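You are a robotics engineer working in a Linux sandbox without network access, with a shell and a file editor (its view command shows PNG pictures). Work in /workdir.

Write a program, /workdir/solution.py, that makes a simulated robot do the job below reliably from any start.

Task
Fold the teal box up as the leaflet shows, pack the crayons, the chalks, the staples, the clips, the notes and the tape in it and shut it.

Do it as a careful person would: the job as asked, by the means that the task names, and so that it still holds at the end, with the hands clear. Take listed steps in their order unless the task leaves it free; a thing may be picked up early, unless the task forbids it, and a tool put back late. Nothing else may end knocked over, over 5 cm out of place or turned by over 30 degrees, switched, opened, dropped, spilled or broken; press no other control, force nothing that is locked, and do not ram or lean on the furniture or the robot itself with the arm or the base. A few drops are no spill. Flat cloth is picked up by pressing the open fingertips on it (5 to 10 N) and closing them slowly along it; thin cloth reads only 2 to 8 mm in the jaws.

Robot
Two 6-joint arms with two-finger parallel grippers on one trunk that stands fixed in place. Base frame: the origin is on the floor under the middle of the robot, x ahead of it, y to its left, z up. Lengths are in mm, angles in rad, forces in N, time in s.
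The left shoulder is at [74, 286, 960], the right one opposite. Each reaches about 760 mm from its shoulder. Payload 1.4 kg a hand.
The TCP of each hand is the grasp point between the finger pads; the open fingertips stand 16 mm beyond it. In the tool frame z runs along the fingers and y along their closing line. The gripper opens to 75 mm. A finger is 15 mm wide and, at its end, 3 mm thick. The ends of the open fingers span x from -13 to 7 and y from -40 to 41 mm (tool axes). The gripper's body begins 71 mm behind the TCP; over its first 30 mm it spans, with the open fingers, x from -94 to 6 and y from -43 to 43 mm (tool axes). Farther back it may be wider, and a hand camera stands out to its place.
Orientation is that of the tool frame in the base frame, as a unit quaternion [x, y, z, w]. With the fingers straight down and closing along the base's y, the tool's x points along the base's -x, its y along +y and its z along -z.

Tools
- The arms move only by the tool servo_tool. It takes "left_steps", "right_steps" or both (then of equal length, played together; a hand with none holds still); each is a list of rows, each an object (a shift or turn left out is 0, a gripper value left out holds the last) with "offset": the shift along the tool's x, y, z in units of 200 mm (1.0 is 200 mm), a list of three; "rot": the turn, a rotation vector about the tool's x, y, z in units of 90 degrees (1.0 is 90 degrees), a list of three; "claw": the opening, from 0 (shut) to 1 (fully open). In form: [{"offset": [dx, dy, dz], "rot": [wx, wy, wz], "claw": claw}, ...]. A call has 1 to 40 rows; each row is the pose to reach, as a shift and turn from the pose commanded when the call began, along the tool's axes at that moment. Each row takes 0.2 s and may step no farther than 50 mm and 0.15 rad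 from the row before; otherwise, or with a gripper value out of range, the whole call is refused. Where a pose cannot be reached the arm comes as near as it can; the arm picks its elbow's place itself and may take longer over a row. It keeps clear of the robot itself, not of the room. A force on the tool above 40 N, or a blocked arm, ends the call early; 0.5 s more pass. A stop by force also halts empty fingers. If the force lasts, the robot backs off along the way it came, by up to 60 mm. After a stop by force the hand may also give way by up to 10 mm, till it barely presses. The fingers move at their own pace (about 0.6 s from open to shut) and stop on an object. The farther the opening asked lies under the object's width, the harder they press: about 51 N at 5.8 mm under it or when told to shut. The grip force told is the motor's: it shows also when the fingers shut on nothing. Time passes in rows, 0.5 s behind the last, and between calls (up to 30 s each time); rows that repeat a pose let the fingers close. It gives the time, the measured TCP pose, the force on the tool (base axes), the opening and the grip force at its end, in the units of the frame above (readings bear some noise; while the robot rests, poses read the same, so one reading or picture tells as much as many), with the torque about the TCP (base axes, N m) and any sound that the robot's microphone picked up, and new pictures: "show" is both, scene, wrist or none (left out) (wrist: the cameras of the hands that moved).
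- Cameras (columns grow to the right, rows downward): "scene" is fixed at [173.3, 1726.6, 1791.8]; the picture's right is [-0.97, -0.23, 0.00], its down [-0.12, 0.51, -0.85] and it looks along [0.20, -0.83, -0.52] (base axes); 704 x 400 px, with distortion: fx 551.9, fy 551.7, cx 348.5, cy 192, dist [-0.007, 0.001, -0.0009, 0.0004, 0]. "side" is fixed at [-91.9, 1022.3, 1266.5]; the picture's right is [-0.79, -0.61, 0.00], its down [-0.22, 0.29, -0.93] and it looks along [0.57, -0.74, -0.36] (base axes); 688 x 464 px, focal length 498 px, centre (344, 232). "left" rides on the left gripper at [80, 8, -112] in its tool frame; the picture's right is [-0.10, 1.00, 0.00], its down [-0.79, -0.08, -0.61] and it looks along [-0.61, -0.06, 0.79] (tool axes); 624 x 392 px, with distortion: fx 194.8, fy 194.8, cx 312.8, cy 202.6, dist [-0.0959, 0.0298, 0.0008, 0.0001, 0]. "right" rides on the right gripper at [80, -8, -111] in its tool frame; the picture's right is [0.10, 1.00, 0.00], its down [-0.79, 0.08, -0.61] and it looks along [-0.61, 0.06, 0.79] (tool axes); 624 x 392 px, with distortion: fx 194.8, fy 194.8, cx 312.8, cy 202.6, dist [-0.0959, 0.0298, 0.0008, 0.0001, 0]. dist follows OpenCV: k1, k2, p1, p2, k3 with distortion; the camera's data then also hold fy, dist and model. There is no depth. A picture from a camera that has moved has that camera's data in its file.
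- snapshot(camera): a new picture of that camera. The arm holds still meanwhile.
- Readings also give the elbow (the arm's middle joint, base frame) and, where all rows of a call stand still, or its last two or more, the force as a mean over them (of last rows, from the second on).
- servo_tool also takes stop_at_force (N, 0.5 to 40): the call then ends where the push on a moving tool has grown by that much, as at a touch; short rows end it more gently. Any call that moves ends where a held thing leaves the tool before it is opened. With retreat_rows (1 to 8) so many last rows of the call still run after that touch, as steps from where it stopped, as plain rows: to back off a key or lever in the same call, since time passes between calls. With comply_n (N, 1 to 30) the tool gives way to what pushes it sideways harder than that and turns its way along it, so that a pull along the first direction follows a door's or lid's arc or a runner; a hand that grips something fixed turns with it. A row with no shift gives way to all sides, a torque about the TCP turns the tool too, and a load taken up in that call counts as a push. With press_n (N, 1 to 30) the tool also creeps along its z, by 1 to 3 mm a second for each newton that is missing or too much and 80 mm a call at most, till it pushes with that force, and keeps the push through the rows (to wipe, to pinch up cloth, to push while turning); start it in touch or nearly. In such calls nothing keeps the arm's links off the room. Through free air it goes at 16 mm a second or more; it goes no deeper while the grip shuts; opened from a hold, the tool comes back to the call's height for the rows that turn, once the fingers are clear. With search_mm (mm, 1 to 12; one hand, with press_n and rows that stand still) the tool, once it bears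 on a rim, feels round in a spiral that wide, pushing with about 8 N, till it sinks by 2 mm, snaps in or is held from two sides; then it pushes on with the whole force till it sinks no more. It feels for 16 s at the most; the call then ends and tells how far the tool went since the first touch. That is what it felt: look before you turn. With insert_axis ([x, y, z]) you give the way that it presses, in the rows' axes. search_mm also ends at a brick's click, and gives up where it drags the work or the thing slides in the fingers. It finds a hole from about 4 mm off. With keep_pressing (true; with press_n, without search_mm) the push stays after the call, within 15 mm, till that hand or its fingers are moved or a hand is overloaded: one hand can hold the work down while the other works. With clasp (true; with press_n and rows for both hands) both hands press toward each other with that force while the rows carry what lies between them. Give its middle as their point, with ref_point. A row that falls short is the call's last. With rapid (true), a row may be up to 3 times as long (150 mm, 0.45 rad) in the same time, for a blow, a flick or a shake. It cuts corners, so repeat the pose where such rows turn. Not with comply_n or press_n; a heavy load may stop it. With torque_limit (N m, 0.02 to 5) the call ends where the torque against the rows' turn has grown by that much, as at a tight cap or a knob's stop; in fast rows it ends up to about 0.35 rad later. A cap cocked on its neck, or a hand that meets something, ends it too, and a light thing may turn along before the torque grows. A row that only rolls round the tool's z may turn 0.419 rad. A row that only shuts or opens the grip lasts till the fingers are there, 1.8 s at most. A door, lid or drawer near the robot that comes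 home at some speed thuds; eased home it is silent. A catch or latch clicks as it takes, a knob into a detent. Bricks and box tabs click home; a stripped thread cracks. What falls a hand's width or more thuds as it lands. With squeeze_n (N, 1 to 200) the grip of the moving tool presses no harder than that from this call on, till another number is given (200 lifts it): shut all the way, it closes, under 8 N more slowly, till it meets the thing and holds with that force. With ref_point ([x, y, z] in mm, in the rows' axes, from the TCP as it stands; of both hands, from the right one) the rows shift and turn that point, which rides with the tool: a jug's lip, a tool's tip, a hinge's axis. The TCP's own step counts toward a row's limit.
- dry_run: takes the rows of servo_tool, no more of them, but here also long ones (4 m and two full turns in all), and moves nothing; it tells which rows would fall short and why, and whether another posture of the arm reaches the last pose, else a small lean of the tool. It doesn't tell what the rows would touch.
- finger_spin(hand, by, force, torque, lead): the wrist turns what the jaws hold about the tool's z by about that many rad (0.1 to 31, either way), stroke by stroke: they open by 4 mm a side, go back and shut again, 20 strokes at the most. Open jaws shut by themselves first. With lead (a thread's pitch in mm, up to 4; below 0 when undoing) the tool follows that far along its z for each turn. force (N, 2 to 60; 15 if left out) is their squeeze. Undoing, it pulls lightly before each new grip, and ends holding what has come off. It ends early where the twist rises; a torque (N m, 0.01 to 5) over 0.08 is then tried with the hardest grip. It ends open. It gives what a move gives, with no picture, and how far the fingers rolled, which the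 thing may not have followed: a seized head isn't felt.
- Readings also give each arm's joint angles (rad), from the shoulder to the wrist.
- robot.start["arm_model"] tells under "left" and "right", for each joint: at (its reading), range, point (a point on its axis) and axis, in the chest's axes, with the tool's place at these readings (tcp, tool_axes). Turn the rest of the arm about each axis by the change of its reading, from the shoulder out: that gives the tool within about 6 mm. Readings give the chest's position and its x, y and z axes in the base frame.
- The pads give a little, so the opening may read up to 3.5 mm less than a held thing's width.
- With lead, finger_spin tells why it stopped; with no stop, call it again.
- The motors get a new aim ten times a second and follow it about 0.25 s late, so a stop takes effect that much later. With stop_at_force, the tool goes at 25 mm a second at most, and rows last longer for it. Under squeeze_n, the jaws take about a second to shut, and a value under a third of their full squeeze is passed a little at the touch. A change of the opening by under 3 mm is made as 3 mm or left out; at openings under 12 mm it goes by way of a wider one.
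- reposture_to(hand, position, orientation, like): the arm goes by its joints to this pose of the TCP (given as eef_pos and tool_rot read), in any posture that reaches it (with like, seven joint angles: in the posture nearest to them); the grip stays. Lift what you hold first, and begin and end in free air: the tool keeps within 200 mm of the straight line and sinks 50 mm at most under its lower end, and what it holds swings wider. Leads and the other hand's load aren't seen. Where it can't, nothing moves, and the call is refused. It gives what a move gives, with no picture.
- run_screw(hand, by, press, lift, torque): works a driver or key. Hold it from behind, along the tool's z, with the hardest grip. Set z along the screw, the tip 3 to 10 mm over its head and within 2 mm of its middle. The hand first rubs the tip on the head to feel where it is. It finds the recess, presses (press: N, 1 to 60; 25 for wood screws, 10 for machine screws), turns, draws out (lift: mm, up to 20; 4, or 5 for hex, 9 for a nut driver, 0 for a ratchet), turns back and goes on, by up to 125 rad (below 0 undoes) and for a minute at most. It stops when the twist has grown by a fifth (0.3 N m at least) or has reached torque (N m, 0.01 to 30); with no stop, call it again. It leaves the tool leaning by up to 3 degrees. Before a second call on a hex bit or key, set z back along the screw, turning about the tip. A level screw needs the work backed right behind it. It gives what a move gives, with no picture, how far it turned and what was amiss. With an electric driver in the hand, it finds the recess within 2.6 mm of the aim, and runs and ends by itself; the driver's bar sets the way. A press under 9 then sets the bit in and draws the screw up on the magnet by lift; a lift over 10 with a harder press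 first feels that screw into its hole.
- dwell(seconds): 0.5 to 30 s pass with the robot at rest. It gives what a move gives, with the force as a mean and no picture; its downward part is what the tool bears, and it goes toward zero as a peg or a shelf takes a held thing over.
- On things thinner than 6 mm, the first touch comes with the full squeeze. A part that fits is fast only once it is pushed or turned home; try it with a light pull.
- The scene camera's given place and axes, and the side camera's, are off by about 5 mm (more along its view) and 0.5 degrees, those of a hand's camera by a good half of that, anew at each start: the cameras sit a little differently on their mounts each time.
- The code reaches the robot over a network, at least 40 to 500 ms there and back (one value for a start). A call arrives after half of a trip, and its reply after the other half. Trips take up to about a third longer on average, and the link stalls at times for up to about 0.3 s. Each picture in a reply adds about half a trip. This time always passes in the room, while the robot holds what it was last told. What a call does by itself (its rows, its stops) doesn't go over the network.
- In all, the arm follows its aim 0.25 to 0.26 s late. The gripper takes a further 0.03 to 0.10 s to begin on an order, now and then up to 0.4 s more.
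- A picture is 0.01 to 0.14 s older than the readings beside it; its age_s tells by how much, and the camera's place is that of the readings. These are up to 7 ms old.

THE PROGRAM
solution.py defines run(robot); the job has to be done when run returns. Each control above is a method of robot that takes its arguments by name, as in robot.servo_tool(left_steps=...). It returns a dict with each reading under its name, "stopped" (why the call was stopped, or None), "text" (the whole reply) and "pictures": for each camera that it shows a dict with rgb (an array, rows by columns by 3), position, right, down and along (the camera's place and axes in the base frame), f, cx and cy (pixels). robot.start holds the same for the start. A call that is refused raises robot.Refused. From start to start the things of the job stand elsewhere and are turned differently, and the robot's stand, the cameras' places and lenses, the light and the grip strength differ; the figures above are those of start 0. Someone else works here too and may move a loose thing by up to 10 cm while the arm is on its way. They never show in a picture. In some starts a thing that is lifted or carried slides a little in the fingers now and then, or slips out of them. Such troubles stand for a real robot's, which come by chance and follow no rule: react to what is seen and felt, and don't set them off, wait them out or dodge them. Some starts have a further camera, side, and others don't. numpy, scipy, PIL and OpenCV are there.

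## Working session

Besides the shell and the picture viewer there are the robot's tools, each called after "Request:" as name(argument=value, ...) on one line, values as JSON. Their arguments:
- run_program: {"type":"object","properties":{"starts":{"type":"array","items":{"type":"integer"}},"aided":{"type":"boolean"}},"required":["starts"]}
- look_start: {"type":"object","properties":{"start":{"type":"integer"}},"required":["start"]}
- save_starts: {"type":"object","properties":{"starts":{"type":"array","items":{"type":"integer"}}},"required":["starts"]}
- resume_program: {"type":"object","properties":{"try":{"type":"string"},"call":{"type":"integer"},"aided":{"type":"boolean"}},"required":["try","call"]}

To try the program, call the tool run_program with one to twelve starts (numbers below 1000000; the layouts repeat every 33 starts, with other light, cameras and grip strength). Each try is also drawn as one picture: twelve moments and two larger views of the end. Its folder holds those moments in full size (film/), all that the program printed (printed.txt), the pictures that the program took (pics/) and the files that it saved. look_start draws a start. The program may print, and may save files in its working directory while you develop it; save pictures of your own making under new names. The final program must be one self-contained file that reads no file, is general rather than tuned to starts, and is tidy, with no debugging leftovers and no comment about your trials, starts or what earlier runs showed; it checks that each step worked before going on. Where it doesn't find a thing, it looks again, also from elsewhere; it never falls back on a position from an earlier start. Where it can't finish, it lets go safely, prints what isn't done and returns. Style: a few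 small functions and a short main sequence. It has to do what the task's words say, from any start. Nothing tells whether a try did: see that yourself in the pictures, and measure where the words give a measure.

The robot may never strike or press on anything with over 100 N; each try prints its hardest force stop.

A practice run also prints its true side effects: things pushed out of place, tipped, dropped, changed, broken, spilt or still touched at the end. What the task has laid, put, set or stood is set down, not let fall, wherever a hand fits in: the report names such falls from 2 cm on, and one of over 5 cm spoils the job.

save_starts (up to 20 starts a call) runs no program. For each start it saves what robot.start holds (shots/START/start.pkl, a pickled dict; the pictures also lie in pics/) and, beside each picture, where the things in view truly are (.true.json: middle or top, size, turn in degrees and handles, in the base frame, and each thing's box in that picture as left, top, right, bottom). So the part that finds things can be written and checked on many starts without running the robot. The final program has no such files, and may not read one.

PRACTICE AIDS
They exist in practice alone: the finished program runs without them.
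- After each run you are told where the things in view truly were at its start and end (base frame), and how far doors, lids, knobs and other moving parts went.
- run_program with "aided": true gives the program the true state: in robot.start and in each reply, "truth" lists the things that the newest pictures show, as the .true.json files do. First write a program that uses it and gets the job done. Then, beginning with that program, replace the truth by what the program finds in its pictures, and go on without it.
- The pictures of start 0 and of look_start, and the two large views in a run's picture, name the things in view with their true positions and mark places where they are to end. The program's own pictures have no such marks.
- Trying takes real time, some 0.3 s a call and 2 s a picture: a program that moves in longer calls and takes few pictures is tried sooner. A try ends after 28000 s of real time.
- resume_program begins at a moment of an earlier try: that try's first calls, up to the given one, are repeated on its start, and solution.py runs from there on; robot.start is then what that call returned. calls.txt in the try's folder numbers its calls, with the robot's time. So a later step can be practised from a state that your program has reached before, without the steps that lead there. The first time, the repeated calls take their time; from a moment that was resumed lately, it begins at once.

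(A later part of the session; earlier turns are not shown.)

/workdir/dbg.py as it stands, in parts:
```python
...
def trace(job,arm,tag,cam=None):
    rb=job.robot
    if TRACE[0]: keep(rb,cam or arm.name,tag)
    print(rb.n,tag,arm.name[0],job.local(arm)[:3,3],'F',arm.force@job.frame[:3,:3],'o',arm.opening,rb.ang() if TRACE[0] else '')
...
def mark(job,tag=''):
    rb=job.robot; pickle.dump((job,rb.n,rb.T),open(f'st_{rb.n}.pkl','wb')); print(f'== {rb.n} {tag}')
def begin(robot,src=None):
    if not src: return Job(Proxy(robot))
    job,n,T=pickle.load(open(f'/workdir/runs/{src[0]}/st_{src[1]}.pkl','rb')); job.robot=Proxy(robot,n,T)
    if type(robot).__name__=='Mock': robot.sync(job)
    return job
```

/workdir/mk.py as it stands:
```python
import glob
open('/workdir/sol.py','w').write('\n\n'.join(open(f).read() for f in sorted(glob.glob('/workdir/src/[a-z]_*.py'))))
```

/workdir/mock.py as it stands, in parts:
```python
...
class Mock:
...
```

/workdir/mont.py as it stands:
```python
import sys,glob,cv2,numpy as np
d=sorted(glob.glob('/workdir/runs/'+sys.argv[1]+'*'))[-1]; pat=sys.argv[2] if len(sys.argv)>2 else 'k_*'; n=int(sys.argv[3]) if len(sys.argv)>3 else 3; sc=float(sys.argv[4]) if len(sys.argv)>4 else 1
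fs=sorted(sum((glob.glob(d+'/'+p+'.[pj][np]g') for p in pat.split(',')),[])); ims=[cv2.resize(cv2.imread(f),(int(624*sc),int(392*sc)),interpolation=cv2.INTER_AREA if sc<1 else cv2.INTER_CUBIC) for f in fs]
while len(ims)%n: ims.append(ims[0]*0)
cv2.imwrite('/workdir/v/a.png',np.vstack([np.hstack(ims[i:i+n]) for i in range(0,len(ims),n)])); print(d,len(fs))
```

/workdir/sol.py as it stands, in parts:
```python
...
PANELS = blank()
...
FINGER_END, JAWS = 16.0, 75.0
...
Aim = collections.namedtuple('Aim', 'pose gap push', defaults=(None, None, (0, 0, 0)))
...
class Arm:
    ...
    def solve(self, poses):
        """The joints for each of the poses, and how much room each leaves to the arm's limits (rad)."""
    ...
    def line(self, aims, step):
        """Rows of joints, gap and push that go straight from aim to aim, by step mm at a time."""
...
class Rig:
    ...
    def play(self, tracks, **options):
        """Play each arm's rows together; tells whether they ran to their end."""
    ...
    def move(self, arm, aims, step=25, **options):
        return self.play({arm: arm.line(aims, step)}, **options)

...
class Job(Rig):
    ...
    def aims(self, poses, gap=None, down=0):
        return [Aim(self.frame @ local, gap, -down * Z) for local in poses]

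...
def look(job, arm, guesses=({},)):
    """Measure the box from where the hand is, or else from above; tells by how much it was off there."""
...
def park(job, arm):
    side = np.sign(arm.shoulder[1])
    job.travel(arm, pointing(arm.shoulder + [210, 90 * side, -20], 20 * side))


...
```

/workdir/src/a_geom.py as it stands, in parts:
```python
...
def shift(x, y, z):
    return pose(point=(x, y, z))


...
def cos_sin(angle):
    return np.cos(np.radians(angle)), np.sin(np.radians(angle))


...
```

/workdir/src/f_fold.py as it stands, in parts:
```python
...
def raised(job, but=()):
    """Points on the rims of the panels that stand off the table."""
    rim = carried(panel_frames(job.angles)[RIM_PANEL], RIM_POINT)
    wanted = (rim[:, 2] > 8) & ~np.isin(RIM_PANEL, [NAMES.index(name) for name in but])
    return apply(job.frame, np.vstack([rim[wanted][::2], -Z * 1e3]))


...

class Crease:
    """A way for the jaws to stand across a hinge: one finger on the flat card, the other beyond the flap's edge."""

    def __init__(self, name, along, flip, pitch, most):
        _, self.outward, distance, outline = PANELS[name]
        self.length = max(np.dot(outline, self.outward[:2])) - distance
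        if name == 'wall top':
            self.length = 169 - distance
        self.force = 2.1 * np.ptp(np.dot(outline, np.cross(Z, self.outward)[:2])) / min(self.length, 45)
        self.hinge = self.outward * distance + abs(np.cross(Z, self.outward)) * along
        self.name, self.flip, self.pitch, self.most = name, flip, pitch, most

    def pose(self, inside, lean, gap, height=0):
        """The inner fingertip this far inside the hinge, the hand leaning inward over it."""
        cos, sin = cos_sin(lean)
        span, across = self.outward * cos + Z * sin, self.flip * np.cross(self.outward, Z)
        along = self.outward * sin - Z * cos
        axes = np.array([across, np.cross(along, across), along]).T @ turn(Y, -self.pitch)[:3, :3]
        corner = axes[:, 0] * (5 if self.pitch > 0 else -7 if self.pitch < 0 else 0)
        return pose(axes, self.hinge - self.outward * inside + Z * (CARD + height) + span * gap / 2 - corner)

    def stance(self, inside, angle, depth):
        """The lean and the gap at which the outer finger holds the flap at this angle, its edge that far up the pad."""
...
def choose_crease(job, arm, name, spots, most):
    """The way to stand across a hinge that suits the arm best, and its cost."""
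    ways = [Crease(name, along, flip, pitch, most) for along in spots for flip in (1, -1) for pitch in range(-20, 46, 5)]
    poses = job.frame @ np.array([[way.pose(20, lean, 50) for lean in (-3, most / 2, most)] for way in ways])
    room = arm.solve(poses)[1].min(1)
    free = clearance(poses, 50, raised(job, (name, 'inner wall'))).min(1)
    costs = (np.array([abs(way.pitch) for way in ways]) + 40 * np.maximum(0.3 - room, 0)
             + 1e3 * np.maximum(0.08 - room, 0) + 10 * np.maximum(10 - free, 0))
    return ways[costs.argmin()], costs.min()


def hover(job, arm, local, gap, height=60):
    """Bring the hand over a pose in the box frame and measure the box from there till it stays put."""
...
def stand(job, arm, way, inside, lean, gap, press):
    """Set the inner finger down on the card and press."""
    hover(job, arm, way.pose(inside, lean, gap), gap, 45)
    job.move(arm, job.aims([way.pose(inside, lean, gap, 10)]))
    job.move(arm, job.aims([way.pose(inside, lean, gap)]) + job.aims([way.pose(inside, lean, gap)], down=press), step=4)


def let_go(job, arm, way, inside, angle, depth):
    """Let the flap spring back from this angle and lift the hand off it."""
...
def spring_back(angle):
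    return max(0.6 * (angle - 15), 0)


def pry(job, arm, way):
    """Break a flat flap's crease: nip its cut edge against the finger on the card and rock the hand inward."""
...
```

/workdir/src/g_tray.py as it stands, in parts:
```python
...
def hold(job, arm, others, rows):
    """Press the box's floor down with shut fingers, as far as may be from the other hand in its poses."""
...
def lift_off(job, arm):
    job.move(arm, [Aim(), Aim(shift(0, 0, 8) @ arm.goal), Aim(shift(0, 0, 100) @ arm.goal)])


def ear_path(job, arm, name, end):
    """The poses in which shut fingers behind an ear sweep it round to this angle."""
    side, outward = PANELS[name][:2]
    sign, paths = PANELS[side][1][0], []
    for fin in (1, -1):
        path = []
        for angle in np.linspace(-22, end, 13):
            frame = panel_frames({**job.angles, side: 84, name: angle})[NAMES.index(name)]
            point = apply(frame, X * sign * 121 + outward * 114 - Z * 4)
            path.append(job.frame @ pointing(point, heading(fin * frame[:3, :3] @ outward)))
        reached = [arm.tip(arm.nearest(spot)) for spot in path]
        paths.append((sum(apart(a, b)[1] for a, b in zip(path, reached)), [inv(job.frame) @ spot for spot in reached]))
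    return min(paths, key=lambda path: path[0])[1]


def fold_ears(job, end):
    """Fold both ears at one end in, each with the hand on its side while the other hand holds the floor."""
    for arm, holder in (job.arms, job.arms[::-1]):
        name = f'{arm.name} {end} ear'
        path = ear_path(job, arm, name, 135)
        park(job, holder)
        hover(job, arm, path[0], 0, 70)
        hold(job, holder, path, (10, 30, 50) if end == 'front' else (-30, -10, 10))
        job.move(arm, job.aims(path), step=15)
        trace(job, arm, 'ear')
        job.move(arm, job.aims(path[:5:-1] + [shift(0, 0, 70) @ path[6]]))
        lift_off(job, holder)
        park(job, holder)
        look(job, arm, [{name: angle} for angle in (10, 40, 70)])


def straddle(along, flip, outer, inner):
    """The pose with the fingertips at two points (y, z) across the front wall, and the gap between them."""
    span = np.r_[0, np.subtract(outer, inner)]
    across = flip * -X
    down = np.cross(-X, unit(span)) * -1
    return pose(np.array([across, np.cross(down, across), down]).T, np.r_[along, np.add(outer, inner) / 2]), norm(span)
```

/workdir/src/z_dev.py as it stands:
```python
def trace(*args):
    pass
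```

Request:
resume_program(try="runs/032_start15", call=171, aided=true)

```text
start 15: the program ran to its end; ended at 360 s after 14 calls; force stops 0; side effects: none; picture: runs/033_start15/film.png
truly, at the start (base frame, mm): teal box middle [409.0, 184.0, 741.0], turned -99.0 degrees; crayons middle [448.0, -168.0, 761.0], turned 40.0 degrees; teal box inside top [410.0, 183.0, 743.0], turned -99.0 degrees; chalks middle [532.0, -97.0, 761.0], turned 40.0 degrees; staples middle [504.0, -235.0, 760.0], turned 40.0 degrees; clips middle [589.0, -165.0, 761.0], turned 40.0 degrees; notes middle [561.0, -303.0, 761.0], turned 40.0 degrees; tape middle [645.0, -232.0, 761.0], turned 40.0 degrees; teal box right front ear middle [290.0, 73.0, 741.0], turned to -0.0 degrees (shut 90.0, open 0.0); teal box right side middle [387.0, 56.0, 741.0], turned to 0.0 degrees (shut 90.0, open 0.0); teal box front wall middle [313.0, 200.0, 741.0], turned to -0.0 degrees (shut 90.0, open 0.0); teal box wall top middle [288.0, 204.0, 741.0], turned to -0.0 degrees (shut 90.0, open 0.0); teal box inner wall middle [263.0, 208.0, 741.0], turned to -0.0 degrees (shut 90.0, open 0.0); teal box right back ear middle [482.0, 41.0, 741.0], turned to 0.0 degrees (shut 90.0, open 0.0); teal box back wall middle [504.0, 168.0, 741.0], turned to -0.0 degrees (shut 90.0, open 0.0); teal box left front ear middle [332.0, 327.0, 741.0], turned to -0.0 degrees (shut 90.0, open 0.0)
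truly, at the end (base frame, mm): teal box middle [417.0, 183.0, 742.0], turned -100.0 degrees; crayons middle [448.0, -168.0, 761.0], turned 40.0 degrees; teal box inside top [419.0, 183.0, 743.0], turned -100.0 degrees; chalks middle [532.0, -97.0, 761.0], turned 40.0 degrees; staples middle [504.0, -235.0, 760.0], turned 40.0 degrees; clips middle [589.0, -165.0, 761.0], turned 40.0 degrees; notes middle [561.0, -303.0, 761.0], turned 40.0 degrees; tape middle [645.0, -232.0, 761.0], turned 40.0 degrees; teal box inner wall middle [283.0, 206.0, 761.0], turned to 62.1 degrees (shut 90.0, open 0.0); teal box wall top middle [296.0, 204.0, 742.0], turned to 0.1 degrees (shut 90.0, open 0.0); teal box front wall middle [322.0, 199.0, 741.0], turned to 0.0 degrees (shut 90.0, open 0.0); teal box left front ear middle [351.0, 281.0, 769.0], turned to 67.6 degrees (shut 90.0, open 0.0); teal box right front ear middle [322.0, 109.0, 771.0], turned to 68.2 degrees (shut 90.0, open 0.0); teal box left side middle [436.0, 293.0, 764.0], turned to 77.9 degrees (shut 90.0, open 0.0); teal box right side middle [398.0, 71.0, 763.0], turned to 71.2 degrees (shut 90.0, open 0.0); teal box back wall middle [513.0, 167.0, 742.0], turned to -0.1 degrees (shut 90.0, open 0.0)
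truly, parts that move: teal box right front ear turns from 90 (shut) to 0 (open) degrees: -0 at the start, -0 to 68.3 on the way, 68.2 at the end; teal box right side turns from 90 (shut) to 0 (open) degrees: 0 at the start, 0 to 71.2 on the way, 71.2 at the end; teal box front wall turns from 90 (shut) to 0 (open) degrees: -0 at the start, -0.6 to -0 on the way, 0 at the end; teal box wall top turns from 90 (shut) to 0 (open) degrees: -0 at the start, -1 to 10.1 on the way, 0.1 at the end; teal box inner wall turns from 90 (shut) to 0 (open) degrees: -0 at the start, -0 to 111.7 on the way, 62.1 at the end; teal box right back ear turns from 90 (shut) to 0 (open) degrees: 0 at the start, 0 to 0 on the way, 0 at the end; teal box back wall turns from 90 (shut) to 0 (open) degrees: -0 at the start, -0.3 to 0.1 on the way, -0.1 at the end; teal box left front ear turns from 90 (shut) to 0 (open) degrees: -0 at the start, -0 to 67.6 on the way, 67.6 at the end
  inside 29 depth 24 end 111
174 seel ok 0.88 d[ 0.5  0.3 -0.5] iw:48 rs:72 rfe:68 ls:78 lfe:69 | iw:47 lfe:68 rfe:68 ls:78 rs:71 box 417,183,742 -100 t0
179 fold 110 45 40 l [  -3.5 -100.3   16.7] F [-0.7 -2.2 24.8] o 32.9 iw:112 wt:10 lfe:68 rfe:68 ls:78 rs:71 box 417,183,742 -100 t0
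181 fold 111 45 40 l [  -4.  -100.3   16.7] F [-0.1 -2.5 25.6] o 32.9 iw:112 wt:10 lfe:68 rfe:68 ls:78 rs:71 box 417,183,742 -100 t0
185 seel ok 0.91 d[-0.1 -0.5  1.4] wt:-9 iw:72 rs:72 rfe:67 ls:79 lfe:69 | iw:62 lfe:68 rfe:68 ls:78 rs:71 box 417,183,742 -100 t0
== 185
```

```bash
cd /workdir; python3 - <<'E'
s=open('src/f_fold.py').read()
old=s[s.index('class Crease'):s.index('    def pose(self')]
new='''class Crease:
    """A way for the jaws to stand across a hinge: one finger on the flat card, the other beyond the flap's edge."""

    def __init__(self, name, along, flip, pitch, most):
        _, self.outward, distance, outline = PANELS[name]
        self.length = {'inner wall': 43.1, 'front wall': 53.4}.get(name, max(np.dot(outline, self.outward[:2])) - distance)
        self.nip = 16 if name == 'inner wall' else 9
        self.force = 2.1 * np.ptp(np.dot(outline, np.cross(Z, self.outward)[:2])) / self.length
        self.hinge = self.outward * distance + abs(np.cross(Z, self.outward)) * along
        self.name, self.flip, self.pitch, self.most = name, flip, pitch, most

'''
s=s.replace(old,new)
old=s[s.index('def pry'):]
new='''def pry(job, arm, way, press):
    """Break a flat flap's crease: nip its cut edge against the finger on the card and rock the hand inward."""
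    gap = way.length + way.nip + 5.5
    stand(job, arm, way, way.nip, -4, gap, press)
    job.move(arm, job.aims([way.pose(way.nip, -4, gap - 5)] * 6, 0, press), squeeze_n=22)
    job.move(arm, job.aims([way.pose(way.nip, lean, gap - 6) for lean in np.linspace(4, 32, 5)], 0, press))
    job.move(arm, job.aims([way.pose(way.nip, way.most, gap - 7)], 0, press), squeeze_n=2 * way.force)
    trace(job, arm, 'pry')
    let_go(job, arm, way, way.nip, 1.15 * way.most, 2)
    return spring_back(1.15 * way.most)


def fold_over(job, arm, way, end):
    """Stand one finger on the card and carry the raised flap over with the other, like a pair of compasses."""
    start, press = job.angles[way.name], 24
    depth = min(way.length * cos_sin(start)[1], 34)
    inside = max(spot for spot in range(10, 50) if way.stance(spot, start, depth)[1] < JAWS - 5)
    lean, gap = way.stance(inside, start, depth)
    end = min(end, way.most + np.degrees(np.arccos(max((4 - inside * cos_sin(way.most)[0]) / way.length, -1))))
    print('  inside', inside, 'depth', round(depth), 'end', end)
    stand(job, arm, way, inside, lean, JAWS, press)
    job.move(arm, job.aims([way.pose(inside, lean, gap)] * 4, gap - 6, press), squeeze_n=1.25 * way.force)
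    for first, last, squeeze in ((start, min(end, 110), 1.25), (110, end, 2.5)):
        if last > first:
            stances = [way.stance(inside, angle, depth) for angle in np.r_[first:last:6, [last] * 3]]
            job.move(arm, [Aim(job.frame @ way.pose(inside, lean, gap), max(gap - 6, 0), -press * Z)
                           for lean, gap in stances], squeeze_n=squeeze * way.force)
            trace(job, arm, f'fold {last:.0f} {stances[-1][0]:.0f} {stances[-1][1]:.0f}')
    let_go(job, arm, way, inside, end, depth)
    return spring_back(end)


def crease(job, name, spots, end, wanted, most=50):
    """Bend a flap of the flat card over so far that it comes to rest at the wanted angle or beyond."""
    arm = job.left
    for _ in range(4):
        start = job.angles[name]
        if start >= wanted:
            return
        way, cost = choose_crease(job, arm, name, spots, most)
        print(way.hinge, way.flip, way.pitch, round(cost))
        hoped = pry(job, arm, way, 26) if start < 8 else fold_over(job, arm, way, end)
        look(job, arm, [{name: angle} for angle in (start, (start + hoped) / 2, hoped)])
        mark(job)
'''
s=s.replace(old,new)
s=s.replace("raised(job, (name, 'inner wall'))","raised(job, (name, 'wall top', 'inner wall'))")
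open('src/f_fold.py','w').write(s)
s=open('src/g_tray.py').read()
old=s[s.index('def straddle'):]
new='''def straddle(along, flip, outer, lean, gap):
    """The pose across the front wall with the outer fingertip at (y, z) and the hand leaning outward."""
    cos, sin = cos_sin(lean)
    span, down = np.array([0, cos, sin]), np.array([0, sin, -cos])
    return pose(np.array([flip * X, np.cross(down, flip * X), down]).T, np.r_[along, outer] + span * gap / 2)


def wall_point(angle, reach):
    """A point (y, z) on the front wall's outer face."""
    cos, sin = cos_sin(angle)
    return np.array([-74 - reach * cos - 2 * sin, 1.5 + reach * sin - 2 * cos])


def lock_wall(job, arm, holder, along, flip):
    """Push the front wall upright with one finger, fold the inner wall down with the other and squeeze the tabs home."""
    def aim(angle, reach, lean, gap, push=0):
        return Aim(job.frame @ straddle(along, flip, wall_point(angle, reach), lean, gap), gap, job.frame[:3, :3] @ push)

    start = job.angles['front wall']
    first = straddle(along, flip, wall_point(start - 15, 38), 35, JAWS)
    park(job, holder)
    hover(job, arm, first @ shift(0, 0, -40), JAWS, 30)
    hold(job, holder, [first, straddle(along, flip, wall_point(90, 20), 0, 30)], (10, 30, 50))
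    job.move(arm, job.aims([first @ shift(0, 0, -40), first]))
    job.move(arm, [aim(angle, 38, 35, JAWS, Y * part * 6) for angle, part in zip(np.linspace(start, 93, 7), np.linspace(0, 1, 7))], step=8)
    trace(job, arm, 'up')
    job.move(arm, [aim(93, 38, 35, 44, Y * 6)] * 3, squeeze_n=30)
    trace(job, arm, 'near')
    job.move(arm, [aim(93, 33, 18, 40, Y * 4 - Z * 5), aim(92, 30, 0, 38, Y * 2 - Z * 10)], step=8)
    trace(job, arm, 'level')
    job.move(arm, [aim(91, 14, 0, 32, -Z * 10)], step=4)
    trace(job, arm, 'down')
    job.move(arm, [aim(91, 14, 0, 10, -Z * 4), Aim(None, 0, -Z * 4), Aim(None, 0, -Z * 4)], squeeze_n=200)
    trace(job, arm, 'shut')
    job.move(arm, [Aim(None, 30), Aim(None, 30), Aim(shift(0, 0, 90) @ arm.goal)])
    lift_off(job, holder)
    park(job, holder)
'''
s=s.replace(old,new)
open('src/g_tray.py','w').write(s)
open('src/z_dev.py','w').write('def trace(*args):\n    pass\n\n\ndef mark(*args):\n    pass\n')
s=open('dbg.py').read()
s=s.replace("def begin(","sol.mark=mark\ndef begin(")
open('dbg.py','w').write(s)
E
python3 mk.py
cat > solution.py <<'E'
import sys; sys.path.insert(0,'/workdir')
from dbg import *
def run(robot):
    job=begin(robot,('031_start15',159)); arm=job.left
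    job.angles['inner wall']=21; job.angles['wall top']=0
    crease(job,'inner wall',(-10,0,10),172,85,45)
    crease(job,'front wall',(-10,0,10),104,42,45)
E
python3 mock.py 15 | tail -5
```

```text
257 seel ok 0.99 d[0.15 0.1  0.12] iw:18 rs:72 rfe:68 ls:77 lfe:70 |  box 409,184,741 -99 t0
263 pry l [-16.08  -8.86 -79.02] F [0. 0. 0.] o 0.0  box 409,184,741 -99 t0
267 seel ok 0.99 d[-0.19 -0.03  0.17] iw:17 rs:72 rfe:68 ls:78 lfe:70 |  box 409,184,741 -99 t0
== 267 
rows 491
```

Request:
resume_program(try="runs/031_start15", call=159, aided=true)

```text
start 15: the program ran to its end; ended at 386 s after 39 calls; force stops 1, the hardest at 42 N; side effects: none; picture: runs/034_start15/film.png
truly, at the start (base frame, mm): teal box middle [409.0, 184.0, 741.0], turned -99.0 degrees; crayons middle [448.0, -168.0, 761.0], turned 40.0 degrees; teal box inside top [410.0, 183.0, 743.0], turned -99.0 degrees; chalks middle [532.0, -97.0, 761.0], turned 40.0 degrees; staples middle [504.0, -235.0, 760.0], turned 40.0 degrees; clips middle [589.0, -165.0, 761.0], turned 40.0 degrees; notes middle [561.0, -303.0, 761.0], turned 40.0 degrees; tape middle [645.0, -232.0, 761.0], turned 40.0 degrees; teal box right front ear middle [290.0, 73.0, 741.0], turned to -0.0 degrees (shut 90.0, open 0.0); teal box right side middle [387.0, 56.0, 741.0], turned to 0.0 degrees (shut 90.0, open 0.0); teal box front wall middle [313.0, 200.0, 741.0], turned to -0.0 degrees (shut 90.0, open 0.0); teal box wall top middle [288.0, 204.0, 741.0], turned to -0.0 degrees (shut 90.0, open 0.0); teal box inner wall middle [263.0, 208.0, 741.0], turned to -0.0 degrees (shut 90.0, open 0.0); teal box right back ear middle [482.0, 41.0, 741.0], turned to 0.0 degrees (shut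 90.0, open 0.0); teal box back wall middle [504.0, 168.0, 741.0], turned to -0.0 degrees (shut 90.0, open 0.0); teal box left front ear middle [332.0, 327.0, 741.0], turned to -0.0 degrees (shut 90.0, open 0.0)
truly, at the end (base frame, mm): teal box middle [434.0, 177.0, 742.0], turned -101.0 degrees; crayons middle [448.0, -168.0, 761.0], turned 40.0 degrees; teal box inside top [436.0, 176.0, 743.0], turned -101.0 degrees; chalks middle [532.0, -97.0, 761.0], turned 40.0 degrees; staples middle [504.0, -235.0, 760.0], turned 40.0 degrees; clips middle [589.0, -165.0, 761.0], turned 40.0 degrees; notes middle [561.0, -303.0, 761.0], turned 40.0 degrees; tape middle [645.0, -232.0, 761.0], turned 40.0 degrees; teal box inner wall middle [335.0, 197.0, 796.0], turned to 76.7 degrees (shut 90.0, open 0.0); teal box wall top middle [326.0, 199.0, 775.0], turned to 0.6 degrees (shut 90.0, open 0.0); teal box front wall middle [345.0, 195.0, 757.0], turned to 42.8 degrees (shut 90.0, open 0.0); teal box right front ear middle [336.0, 103.0, 773.0], turned to 68.5 degrees (shut 90.0, open 0.0); teal box left front ear middle [372.0, 280.0, 772.0], turned to 67.9 degrees (shut 90.0, open 0.0); teal box right side middle [411.0, 63.0, 762.0], turned to 64.8 degrees (shut 90.0, open 0.0); teal box left side middle [456.0, 289.0, 763.0], turned to 70.5 degrees (shut 90.0, open 0.0); teal box back wall middle [529.0, 158.0, 742.0], turned to -0.0 degrees (shut 90.0, open 0.0)
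truly, parts that move: teal box right front ear turns from 90 (shut) to 0 (open) degrees: -0 at the start, -0 to 94 on the way, 68.5 at the end; teal box right side turns from 90 (shut) to 0 (open) degrees: 0 at the start, 0 to 71.2 on the way, 64.8 at the end; teal box front wall turns from 90 (shut) to 0 (open) degrees: -0 at the start, -0.7 to 82.5 on the way, 42.8 at the end; teal box wall top turns from 90 (shut) to 0 (open) degrees: -0 at the start, -1 to 9.3 on the way, 0.6 at the end; teal box inner wall turns from 90 (shut) to 0 (open) degrees: -0 at the start, -0 to 155.1 on the way, 76.7 at the end; teal box right back ear turns from 90 (shut) to 0 (open) degrees: 0 at the start, 0 to 0 on the way, 0 at the end; teal box back wall turns from 90 (shut) to 0 (open) degrees: -0 at the start, -0.2 to 0.1 on the way, -0 at the end; teal box left front ear turns from 90 (shut) to 0 (open) degrees: -0 at the start, -0 to 87.8 on the way, 67.9 at the end
[   0.  -125.9    0. ] -1 0 4
  inside 30 depth 15 end 158.53931688562764
162 seel ok 0.90 d[ 0.6  0.3 -0.9] iw:20 rs:72 rfe:67 ls:79 lfe:69 | iw:21 wt:-1 lfe:68 rfe:68 ls:78 rs:71 box 417,183,742 -100 t0
167 fold 110 45 38 l [  -2.3 -111.5   20.1] F [-0.1 -1.2 25.3] o 37.2 iw:102 wt:1 lfe:68 rfe:68 ls:78 rs:71 box 417,183,742 -100 t0
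169 fold 159 45 15 l [ -2.8 -91.7   8.5] F [-0.6  1.8 23.6] o 9.6 iw:155 wt:9 lfe:77 rfe:68 ls:74 rs:67 box 416,184,742 -100 t0
173 seel ok 0.75 d[-5.4 -1.5  2.8] iw:87 rs:71 rfe:67 ls:76 lfe:69 | iw:86 lfe:68 rfe:60 ls:72 rs:60 box 413,184,742 -100 t0
== 173 
[  0. -74.   0.] -1 -10 31
176 seel ok 0.91 d[ 2.1  0.1 -1.3] iw:87 rs:63 rfe:67 ls:74 lfe:69 | iw:86 rfe:60 lfe:68 rs:60 ls:72 box 413,184,742 -100 t0
182 pry l [  4.8 -88.6  22.7] F [ 0.6 -5.3 26.7] o 47.4 fw:49 iw:97 wt:5 rfe:91 lfe:77 rs:60 ls:72 box 414,184,741 -100 t0
186 seel ok 0.95 d[ 0.6 -1.3 -1. ] fw:24 iw:84 rs:62 rfe:68 ls:71 lfe:68 | iw:87 wt:1 fw:20 rfe:68 lfe:68 rs:60 ls:72 box 415,183,742 -100 t0
== 186 
[ 10. -74.   0.] -1 -5 41
  inside 21 depth 22 end 104
189 seel ok 0.94 d[1.6 0.8 0.5] fw:23 iw:84 rs:63 rfe:68 ls:71 lfe:68 | iw:87 wt:1 fw:20 rfe:68 lfe:68 rs:60 ls:72 box 415,183,742 -100 t0
  ! 193 ['stopped in row 15 (left hand): the force on the tool passed its limit at 42 N (the readings are from after the stop); the commanded pose is now the me']
194 fold 104 45 41 l [ 16.2 -77.8  26.8] F [0.3 2.2 0.9] o 41.5 fw:82 iw:70 rfe:94 lfe:88 rs:64 ls:70 box 423,180,741 -101 t0
198 seel ok 0.97 d[18.4 -2.7 -3. ] fw:42 iw:78 rs:64 rfe:68 ls:69 lfe:72 | iw:77 fw:43 rfe:68 lfe:68 rs:65 ls:70 box 434,177,742 -101 t0
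== 198
```

```bash
cd /workdir; python3 mont.py 034 'k_167*,k_169*,k_173*,k_182*,k_194*,k_198*' 3 0.9
```

```text
/workdir/runs/034_start15 6
```

View /workdir/v/a.png

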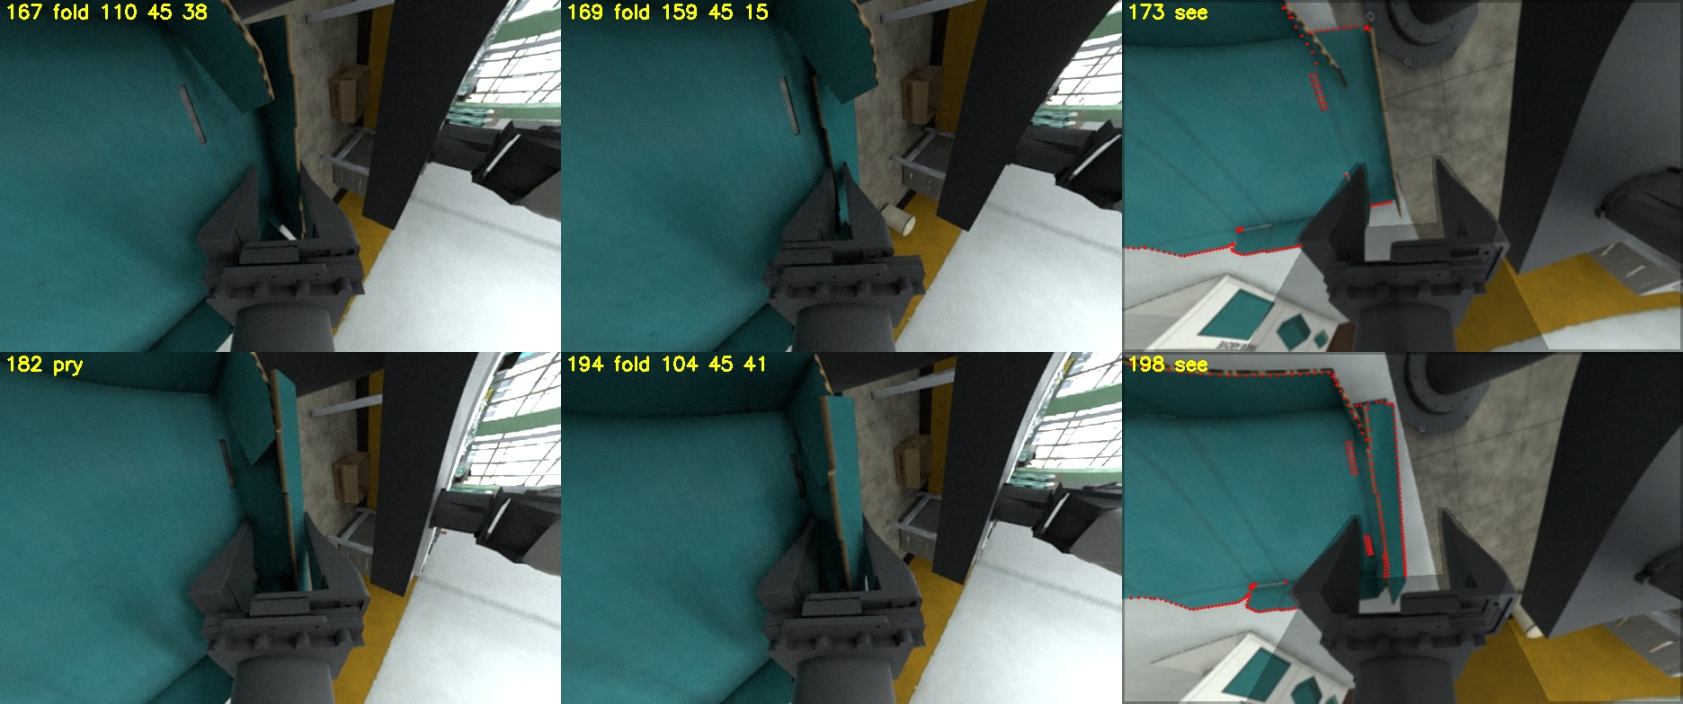

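```bash
cd /workdir; python3 - <<'E'
s=open('src/g_tray.py').read()
s=s.replace("np.linspace(-22, end, 13)","np.linspace(-22, end, 15)").replace("side: 84, name","side: 88, name")
s=s.replace("path = ear_path(job, arm, name, 135)","path = ear_path(job, arm, name, 162 if end == 'front' else 140)")
s=s.replace("path[:5:-1] + [shift(0, 0, 70) @ path[6]]","path[:6:-1] + [shift(0, 0, 70) @ path[7]]")
s=s.replace("(10, 40, 70)","(10, 45, 80)")
open('src/g_tray.py','w').write(s)
E
python3 mk.py
cat > solution.py <<'E'
import sys; sys.path.insert(0,'/workdir')
from dbg import *
def run(robot):
    job=begin(robot,('027_start15',94)); arm=job.left
    fold_ears(job,'front'); mark(job)
    park(job,job.right)
    crease(job,'inner wall',(-10,0,10),172,80,45)
    crease(job,'front wall',(-10,0,10),80,32,45)
    if job.angles['front wall']>30:
        lock_wall(job,arm,job.right,0,-1)
        look(job,arm,[{'front wall':90,'wall top':90,'inner wall':90,'left side':90,'right side':90,'left front ear':90,'right front ear':90},{'front wall':50,'inner wall':95}]); mark(job)
E
cat > /tmp/t.py <<'E'
import sys; sys.path.insert(0,'/workdir')
from mock import *
import os; os.chdir('/tmp/m')
m=Mock(15); job=begin(m,('034_start15',198)); arm=job.left
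for flip in (1,-1):
  for a in ((wall_point(30,38),35,75),(wall_point(93,38),35,75),(wall_point(93,14),0,10)):
    p=job.frame@straddle(0,flip,*a); print(flip,arm.solve(p),np.linalg.det(p))
lock_wall(job,arm,job.right,0,-1)
E
python3 /tmp/t.py
```

```text
1 (array([ 0.23,  0.16,  2.82, -0.49,  1.59,  1.6 ]), np.float64(0.23037876301398086)) 0.9999999999999999
1 (array([ 0.23,  0.14,  2.67, -0.31,  1.59,  1.6 ]), np.float64(0.3852331602492143)) 0.9999999999999999
1 (array([0.22, 0.48, 2.16, 0.47, 1.57, 1.6 ]), np.float64(0.46388558681009107)) 0.9999999999999999
-1 (array([ 0.65,  0.22,  2.72, -0.39,  1.82, -1.19]), np.float64(0.32941806293086584)) 0.9999999999999999
-1 (array([ 0.59,  0.2 ,  2.58, -0.25,  1.79, -1.24]), np.float64(0.47010252497184535)) 0.9999999999999999
-1 (array([ 0.5 ,  0.52,  2.09,  0.5 ,  1.57, -1.27]), np.float64(0.792233357623602)) 0.9999999999999999
202 seel ok 0.98 d[-0.28  0.08  0.64] fw:42 iw:78 rs:64 rfe:68 ls:69 lfe:72 |  box 409,184,741 -99 t0
  hold [59.95 50.    3.07] [ 0.07  0.52 -0.85] 31.0 12.0 0.34
208 up l [21.36 -0.13 92.22] F [0. 0. 0.] o 75.0  box 409,184,741 -99 t0
210 near l [23.4  -9.67 85.38] F [0. 0. 0.] o 44.0  box 409,184,741 -99 t0
212 level l [ 16.62 -42.65  15.01] F [0. 0. 0.] o 38.0  box 409,184,741 -99 t0
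214 down l [ 13.48 -64.56  -3.48] F [0. 0. 0.] o 32.0  box 409,184,741 -99 t0
216 shut l [ 14.89 -65.01   6.53] F [0. 0. 0.] o 0.0  box 409,184,741 -99 t0
```

```bash
cd /workdir; python3 - <<'E'
s=open('src/g_tray.py').read()
old=s[s.index("    def aim(angle, reach"):]
new='''    def aim(angle, reach, lean, gap, inward, down=0):
        local = straddle(along, flip, wall_point(angle, reach), lean, gap)
        return Aim(job.frame @ local, gap, job.frame[:3, :3] @ [0, inward, -down])

    def both(aims, counter, step, **options):
        rows = arm.line(aims, step)
        push = job.frame[:3, :3] @ [0, -counter, -20]
        ramp = [(holder.joints, 0, holder.push + (push - holder.push) * (k + 1) / len(rows)) for k in range(len(rows))]
        holder.push = push
        job.play({arm: rows, holder: ramp}, **options)

    start = job.angles['front wall']
    first = straddle(along, flip, wall_point(start - 12, 40), 38, JAWS)
    park(job, holder)
    hover(job, arm, first @ shift(0, 0, -40), JAWS, 30)
    hold(job, holder, [first, straddle(along, flip, wall_point(90, 20), 0, 30)], (10, 30, 50))
    both(job.aims([first @ shift(0, 0, -40), first]), 0, 20)
    both([aim(angle, 40, 38, JAWS, 11 * part) for angle, part in zip(np.linspace(start, 93, 7), np.linspace(0, 1, 7))], 6, 8)
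    trace(job, arm, 'up')
    both([aim(93, 40, 38, 44, 11)] * 3, 6, 20, squeeze_n=30)
    trace(job, arm, 'near')
    both([aim(93, 36, 20, 40, 9, 3), aim(92, 30, 0, 38, 7, 8)], 4, 8)
    trace(job, arm, 'level')
    both([aim(91, 14, 0, 32, 5, 12)], 3, 4)
    trace(job, arm, 'down')
    both([aim(91, 14, 0, 10, 3, 4)._replace(gap=0)] * 4, 0, 20, squeeze_n=200)
    trace(job, arm, 'shut')
    job.move(arm, [Aim(None, 30), Aim(None, 30), Aim(shift(0, 0, 90) @ arm.goal)])
    lift_off(job, holder)
    park(job, holder)
'''
s=s.replace(old,new)
open('src/g_tray.py','w').write(s)
E
python3 mk.py; python3 /tmp/t.py | tail -7
```

```text
202 seel ok 0.97 d[ 0.04 -0.07  0.77] fw:42 iw:77 rs:64 rfe:68 ls:68 lfe:72 |  box 409,184,741 -99 t0
  hold [59.95 50.    3.07] [ 0.07  0.52 -0.85] 31.0 12.0 0.34
208 up l [ 27.96  20.02 123.11] F [0. 0. 0.] o 75.0  box 409,184,741 -99 t0
210 near l [ 30.27  10.65 115.52] F [0. 0. 0.] o 44.0  box 409,184,741 -99 t0
212 level l [23.24  5.84 31.69] F [0. 0. 0.] o 38.0  box 409,184,741 -99 t0
214 down l [ 21.65 -22.14   2.5 ] F [0. 0. 0.] o 32.0  box 409,184,741 -99 t0
216 shut l [ 21.13 -33.08  12.74] F [0. 0. 0.] o 0.0  box 409,184,741 -99 t0
```

Request:
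resume_program(try="runs/027_start15", call=94, aided=true)

```text
start 15: the program ran to its end; ended at 567 s after 169 calls; force stops 2, the hardest at 43 N; side effects: pack chalks on the floor; goods board was pushed out of place; picture: runs/035_start15/film.png
truly, at the start (base frame, mm): teal box middle [409.0, 184.0, 741.0], turned -99.0 degrees; crayons middle [448.0, -168.0, 761.0], turned 40.0 degrees; teal box inside top [410.0, 183.0, 743.0], turned -99.0 degrees; chalks middle [532.0, -97.0, 761.0], turned 40.0 degrees; staples middle [504.0, -235.0, 760.0], turned 40.0 degrees; clips middle [589.0, -165.0, 761.0], turned 40.0 degrees; notes middle [561.0, -303.0, 761.0], turned 40.0 degrees; tape middle [645.0, -232.0, 761.0], turned 40.0 degrees; teal box right front ear middle [290.0, 73.0, 741.0], turned to -0.0 degrees (shut 90.0, open 0.0); teal box right side middle [387.0, 56.0, 741.0], turned to 0.0 degrees (shut 90.0, open 0.0); teal box front wall middle [313.0, 200.0, 741.0], turned to -0.0 degrees (shut 90.0, open 0.0); teal box wall top middle [288.0, 204.0, 741.0], turned to -0.0 degrees (shut 90.0, open 0.0); teal box inner wall middle [263.0, 208.0, 741.0], turned to -0.0 degrees (shut 90.0, open 0.0); teal box right back ear middle [482.0, 41.0, 741.0], turned to 0.0 degrees (shut 90.0, open 0.0); teal box back wall middle [504.0, 168.0, 741.0], turned to -0.0 degrees (shut 90.0, open 0.0); teal box left front ear middle [332.0, 327.0, 741.0], turned to -0.0 degrees (shut 90.0, open 0.0)
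truly, at the end (base frame, mm): teal box middle [399.0, 25.0, 742.0], turned 167.0 degrees; crayons middle [330.0, -357.0, 761.0], turned 76.0 degrees; teal box inside top [399.0, 23.0, 743.0], turned 167.0 degrees; chalks middle [54.0, -266.0, 37.0], turned 100.0 degrees; staples middle [415.0, -378.0, 760.0], turned 75.0 degrees; clips middle [439.0, -309.0, 761.0], turned 94.0 degrees; notes middle [501.0, -400.0, 761.0], turned 76.0 degrees; tape middle [527.0, -293.0, 761.0], turned 77.0 degrees; teal box right front ear middle [330.0, 118.0, 772.0], turned to 80.1 degrees (shut 90.0, open 0.0); teal box front wall middle [421.0, 119.0, 745.0], turned to 8.1 degrees (shut 90.0, open 0.0); teal box wall top middle [426.0, 144.0, 749.0], turned to 8.8 degrees (shut 90.0, open 0.0); teal box inner wall middle [431.0, 164.0, 763.0], turned to 20.7 degrees (shut 90.0, open 0.0); teal box right side middle [288.0, 50.0, 763.0], turned to 70.2 degrees (shut 90.0, open 0.0); teal box left front ear middle [525.0, 92.0, 770.0], turned to 38.9 degrees (shut 90.0, open 0.0); teal box left side middle [518.0, -2.0, 759.0], turned to 49.5 degrees (shut 90.0, open 0.0); teal box back wall middle [378.0, -70.0, 743.0], turned to 2.4 degrees (shut 90.0, open 0.0)
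truly, parts that move: teal box right front ear turns from 90 (shut) to 0 (open) degrees: -0 at the start, -0 to 148 on the way, 80.1 at the end; teal box right side turns from 90 (shut) to 0 (open) degrees: 0 at the start, 0 to 75.7 on the way, 70.2 at the end; teal box front wall turns from 90 (shut) to 0 (open) degrees: -0 at the start, -2.9 to 43.8 on the way, 8.1 at the end; teal box wall top turns from 90 (shut) to 0 (open) degrees: -0 at the start, -0 to 23.7 on the way, 8.8 at the end; teal box inner wall turns from 90 (shut) to 0 (open) degrees: -0 at the start, -2.7 to 149 on the way, 20.7 at the end; teal box right back ear turns from 90 (shut) to 0 (open) degrees: 0 at the start, 0 to 0.3 on the way, 0.3 at the end; teal box back wall turns from 90 (shut) to 0 (open) degrees: -0 at the start, -0.9 to 3 on the way, 2.4 at the end; teal box left front ear turns from 90 (shut) to 0 (open) degrees: -0 at the start, -0 to 78.4 on the way, 38.9 at the end
s:70 rfe:78 ls:50 lfe:24 | rfe:79 fw:8 iw:21 wt:9 lfe:39 rs:70 ls:50 box 401,23,744 168 t2
== 224 
228 seel BAD 0.24 d[0. 0. 0.] fw:45 iw:95 rs:72 rfe:78 ls:50 lfe:24 | iw:21 wt:9 fw:8 rfe:79 lfe:39 rs:70 ls:50 box 401,23,744 168 t2
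232 seel ok 0.73 d[ 1.7 -0.2  0.8] fw:52 iw:98 rs:69 rfe:78 ls:50 lfe:26 | rfe:79 rs:70 fw:8 ls:50 lfe:39 wt:9 iw:21 box 401,23,744 168 t2
236 seel BAD 0.20 d[ 0.  0. -0.] fw:53 iw:98 rs:72 rfe:78 ls:49 lfe:26 | iw:21 wt:9 fw:8 rfe:79 lfe:39 ls:50 rs:70 box 401,23,744 168 t2
240 seel ok 0.73 d[ 1.3  1.1 -0.9] fw:53 iw:98 rs:68 rfe:78 ls:49 lfe:28 | rfe:79 rs:70 fw:8 ls:50 lfe:39 wt:9 iw:21 box 401,23,744 168 t2
244 seel ok 0.66 d[-7.2 -3.3  3. ] fw:53 iw:98 rs:70 rfe:78 ls:51 lfe:33 | iw:21 wt:9 fw:8 rfe:79 lfe:39 ls:50 rs:70 box 401,23,744 168 t2
  hold [-30.   49.9   3.1] [-0.1  0.3 -0.9] 63.0 20.0 0.82
  ! 248 ['left hand out of reach, approached as far as the arm can: row 13 (row 13: joint 6 at its end (1 is at the shoulder); short by 2.0 mm and 0.14 rad)']
  ! 249 ['left hand out of reach, approached as far as the arm can: row 13 (row 13: joint 6 at its end (1 is at the shoulder); short by 2.0 mm and 0.14 rad)']
250 up l [ -1.  -75.2  47.4] F [-2.8 -1.2 -1. ] o 74.7 bw:3 fw:7 wt:9 iw:21 rfe:79 ls:50 lfe:39 box 400,23,741 168 t0
  ! 251 ['stopped in row 6 (right hand): the arm was blocked (hand on something outside); the commanded pose is now the measured one']
252 near l [  1.7 -47.6  64.8] F [-0.3 -0.8  0. ] o 43.7 bw:3 fw:8 wt:9 rfe:79 iw:21 ls:50 lfe:39 box 400,24,741 167 t0
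  ! 253 ['left hand out of reach, approached as far as the arm can: row 14 (row 14: joint 6 at its end (1 is at the shoulder); short by 2.0 mm and 0.122 rad)']
254 level l [  5.7 -30.4  52.5] F [-1.8 -0.5  0.1] o 39.7 bw:3 fw:8 rfe:79 wt:9 iw:21 ls:50 rs:70 box 400,24,741 167 t0
  ! 255 ['left hand out of reach, approached as far as the arm can: row 25 (row 25: joint 6 at its end (1 is at the shoulder); short by 2.0 mm and 0.14 rad)']
256 down l [ 24.  -49.1   8.2] F [-1.1 -1.4  1.1] o 31.6 bw:3 fw:8 rfe:80 wt:9 iw:21 rs:70 ls:50 box 400,24,741 167 t0
  ! 257 ['stopped in row 9 (right hand): the arm was blocked (hand on something outside); the commanded pose is now the measured one']
258 shut l [ 16.6 -59.5   6.4] F [-0.5  0.7 -0.9] o 0.0 bw:3 fw:8 wt:9 rfe:80 iw:21 rs:70 ls:50 box 399,25,741 167 t0
263 seel ok 0.64 d[-0.6  3.  -1.2] fw:49 iw:94 rs:69 rfe:81 ls:51 lfe:34 | rfe:80 fw:8 wt:9 iw:21 rs:70 lfe:39 ls:50 bw:2 box 399,25,742 167 t0
== 263
```

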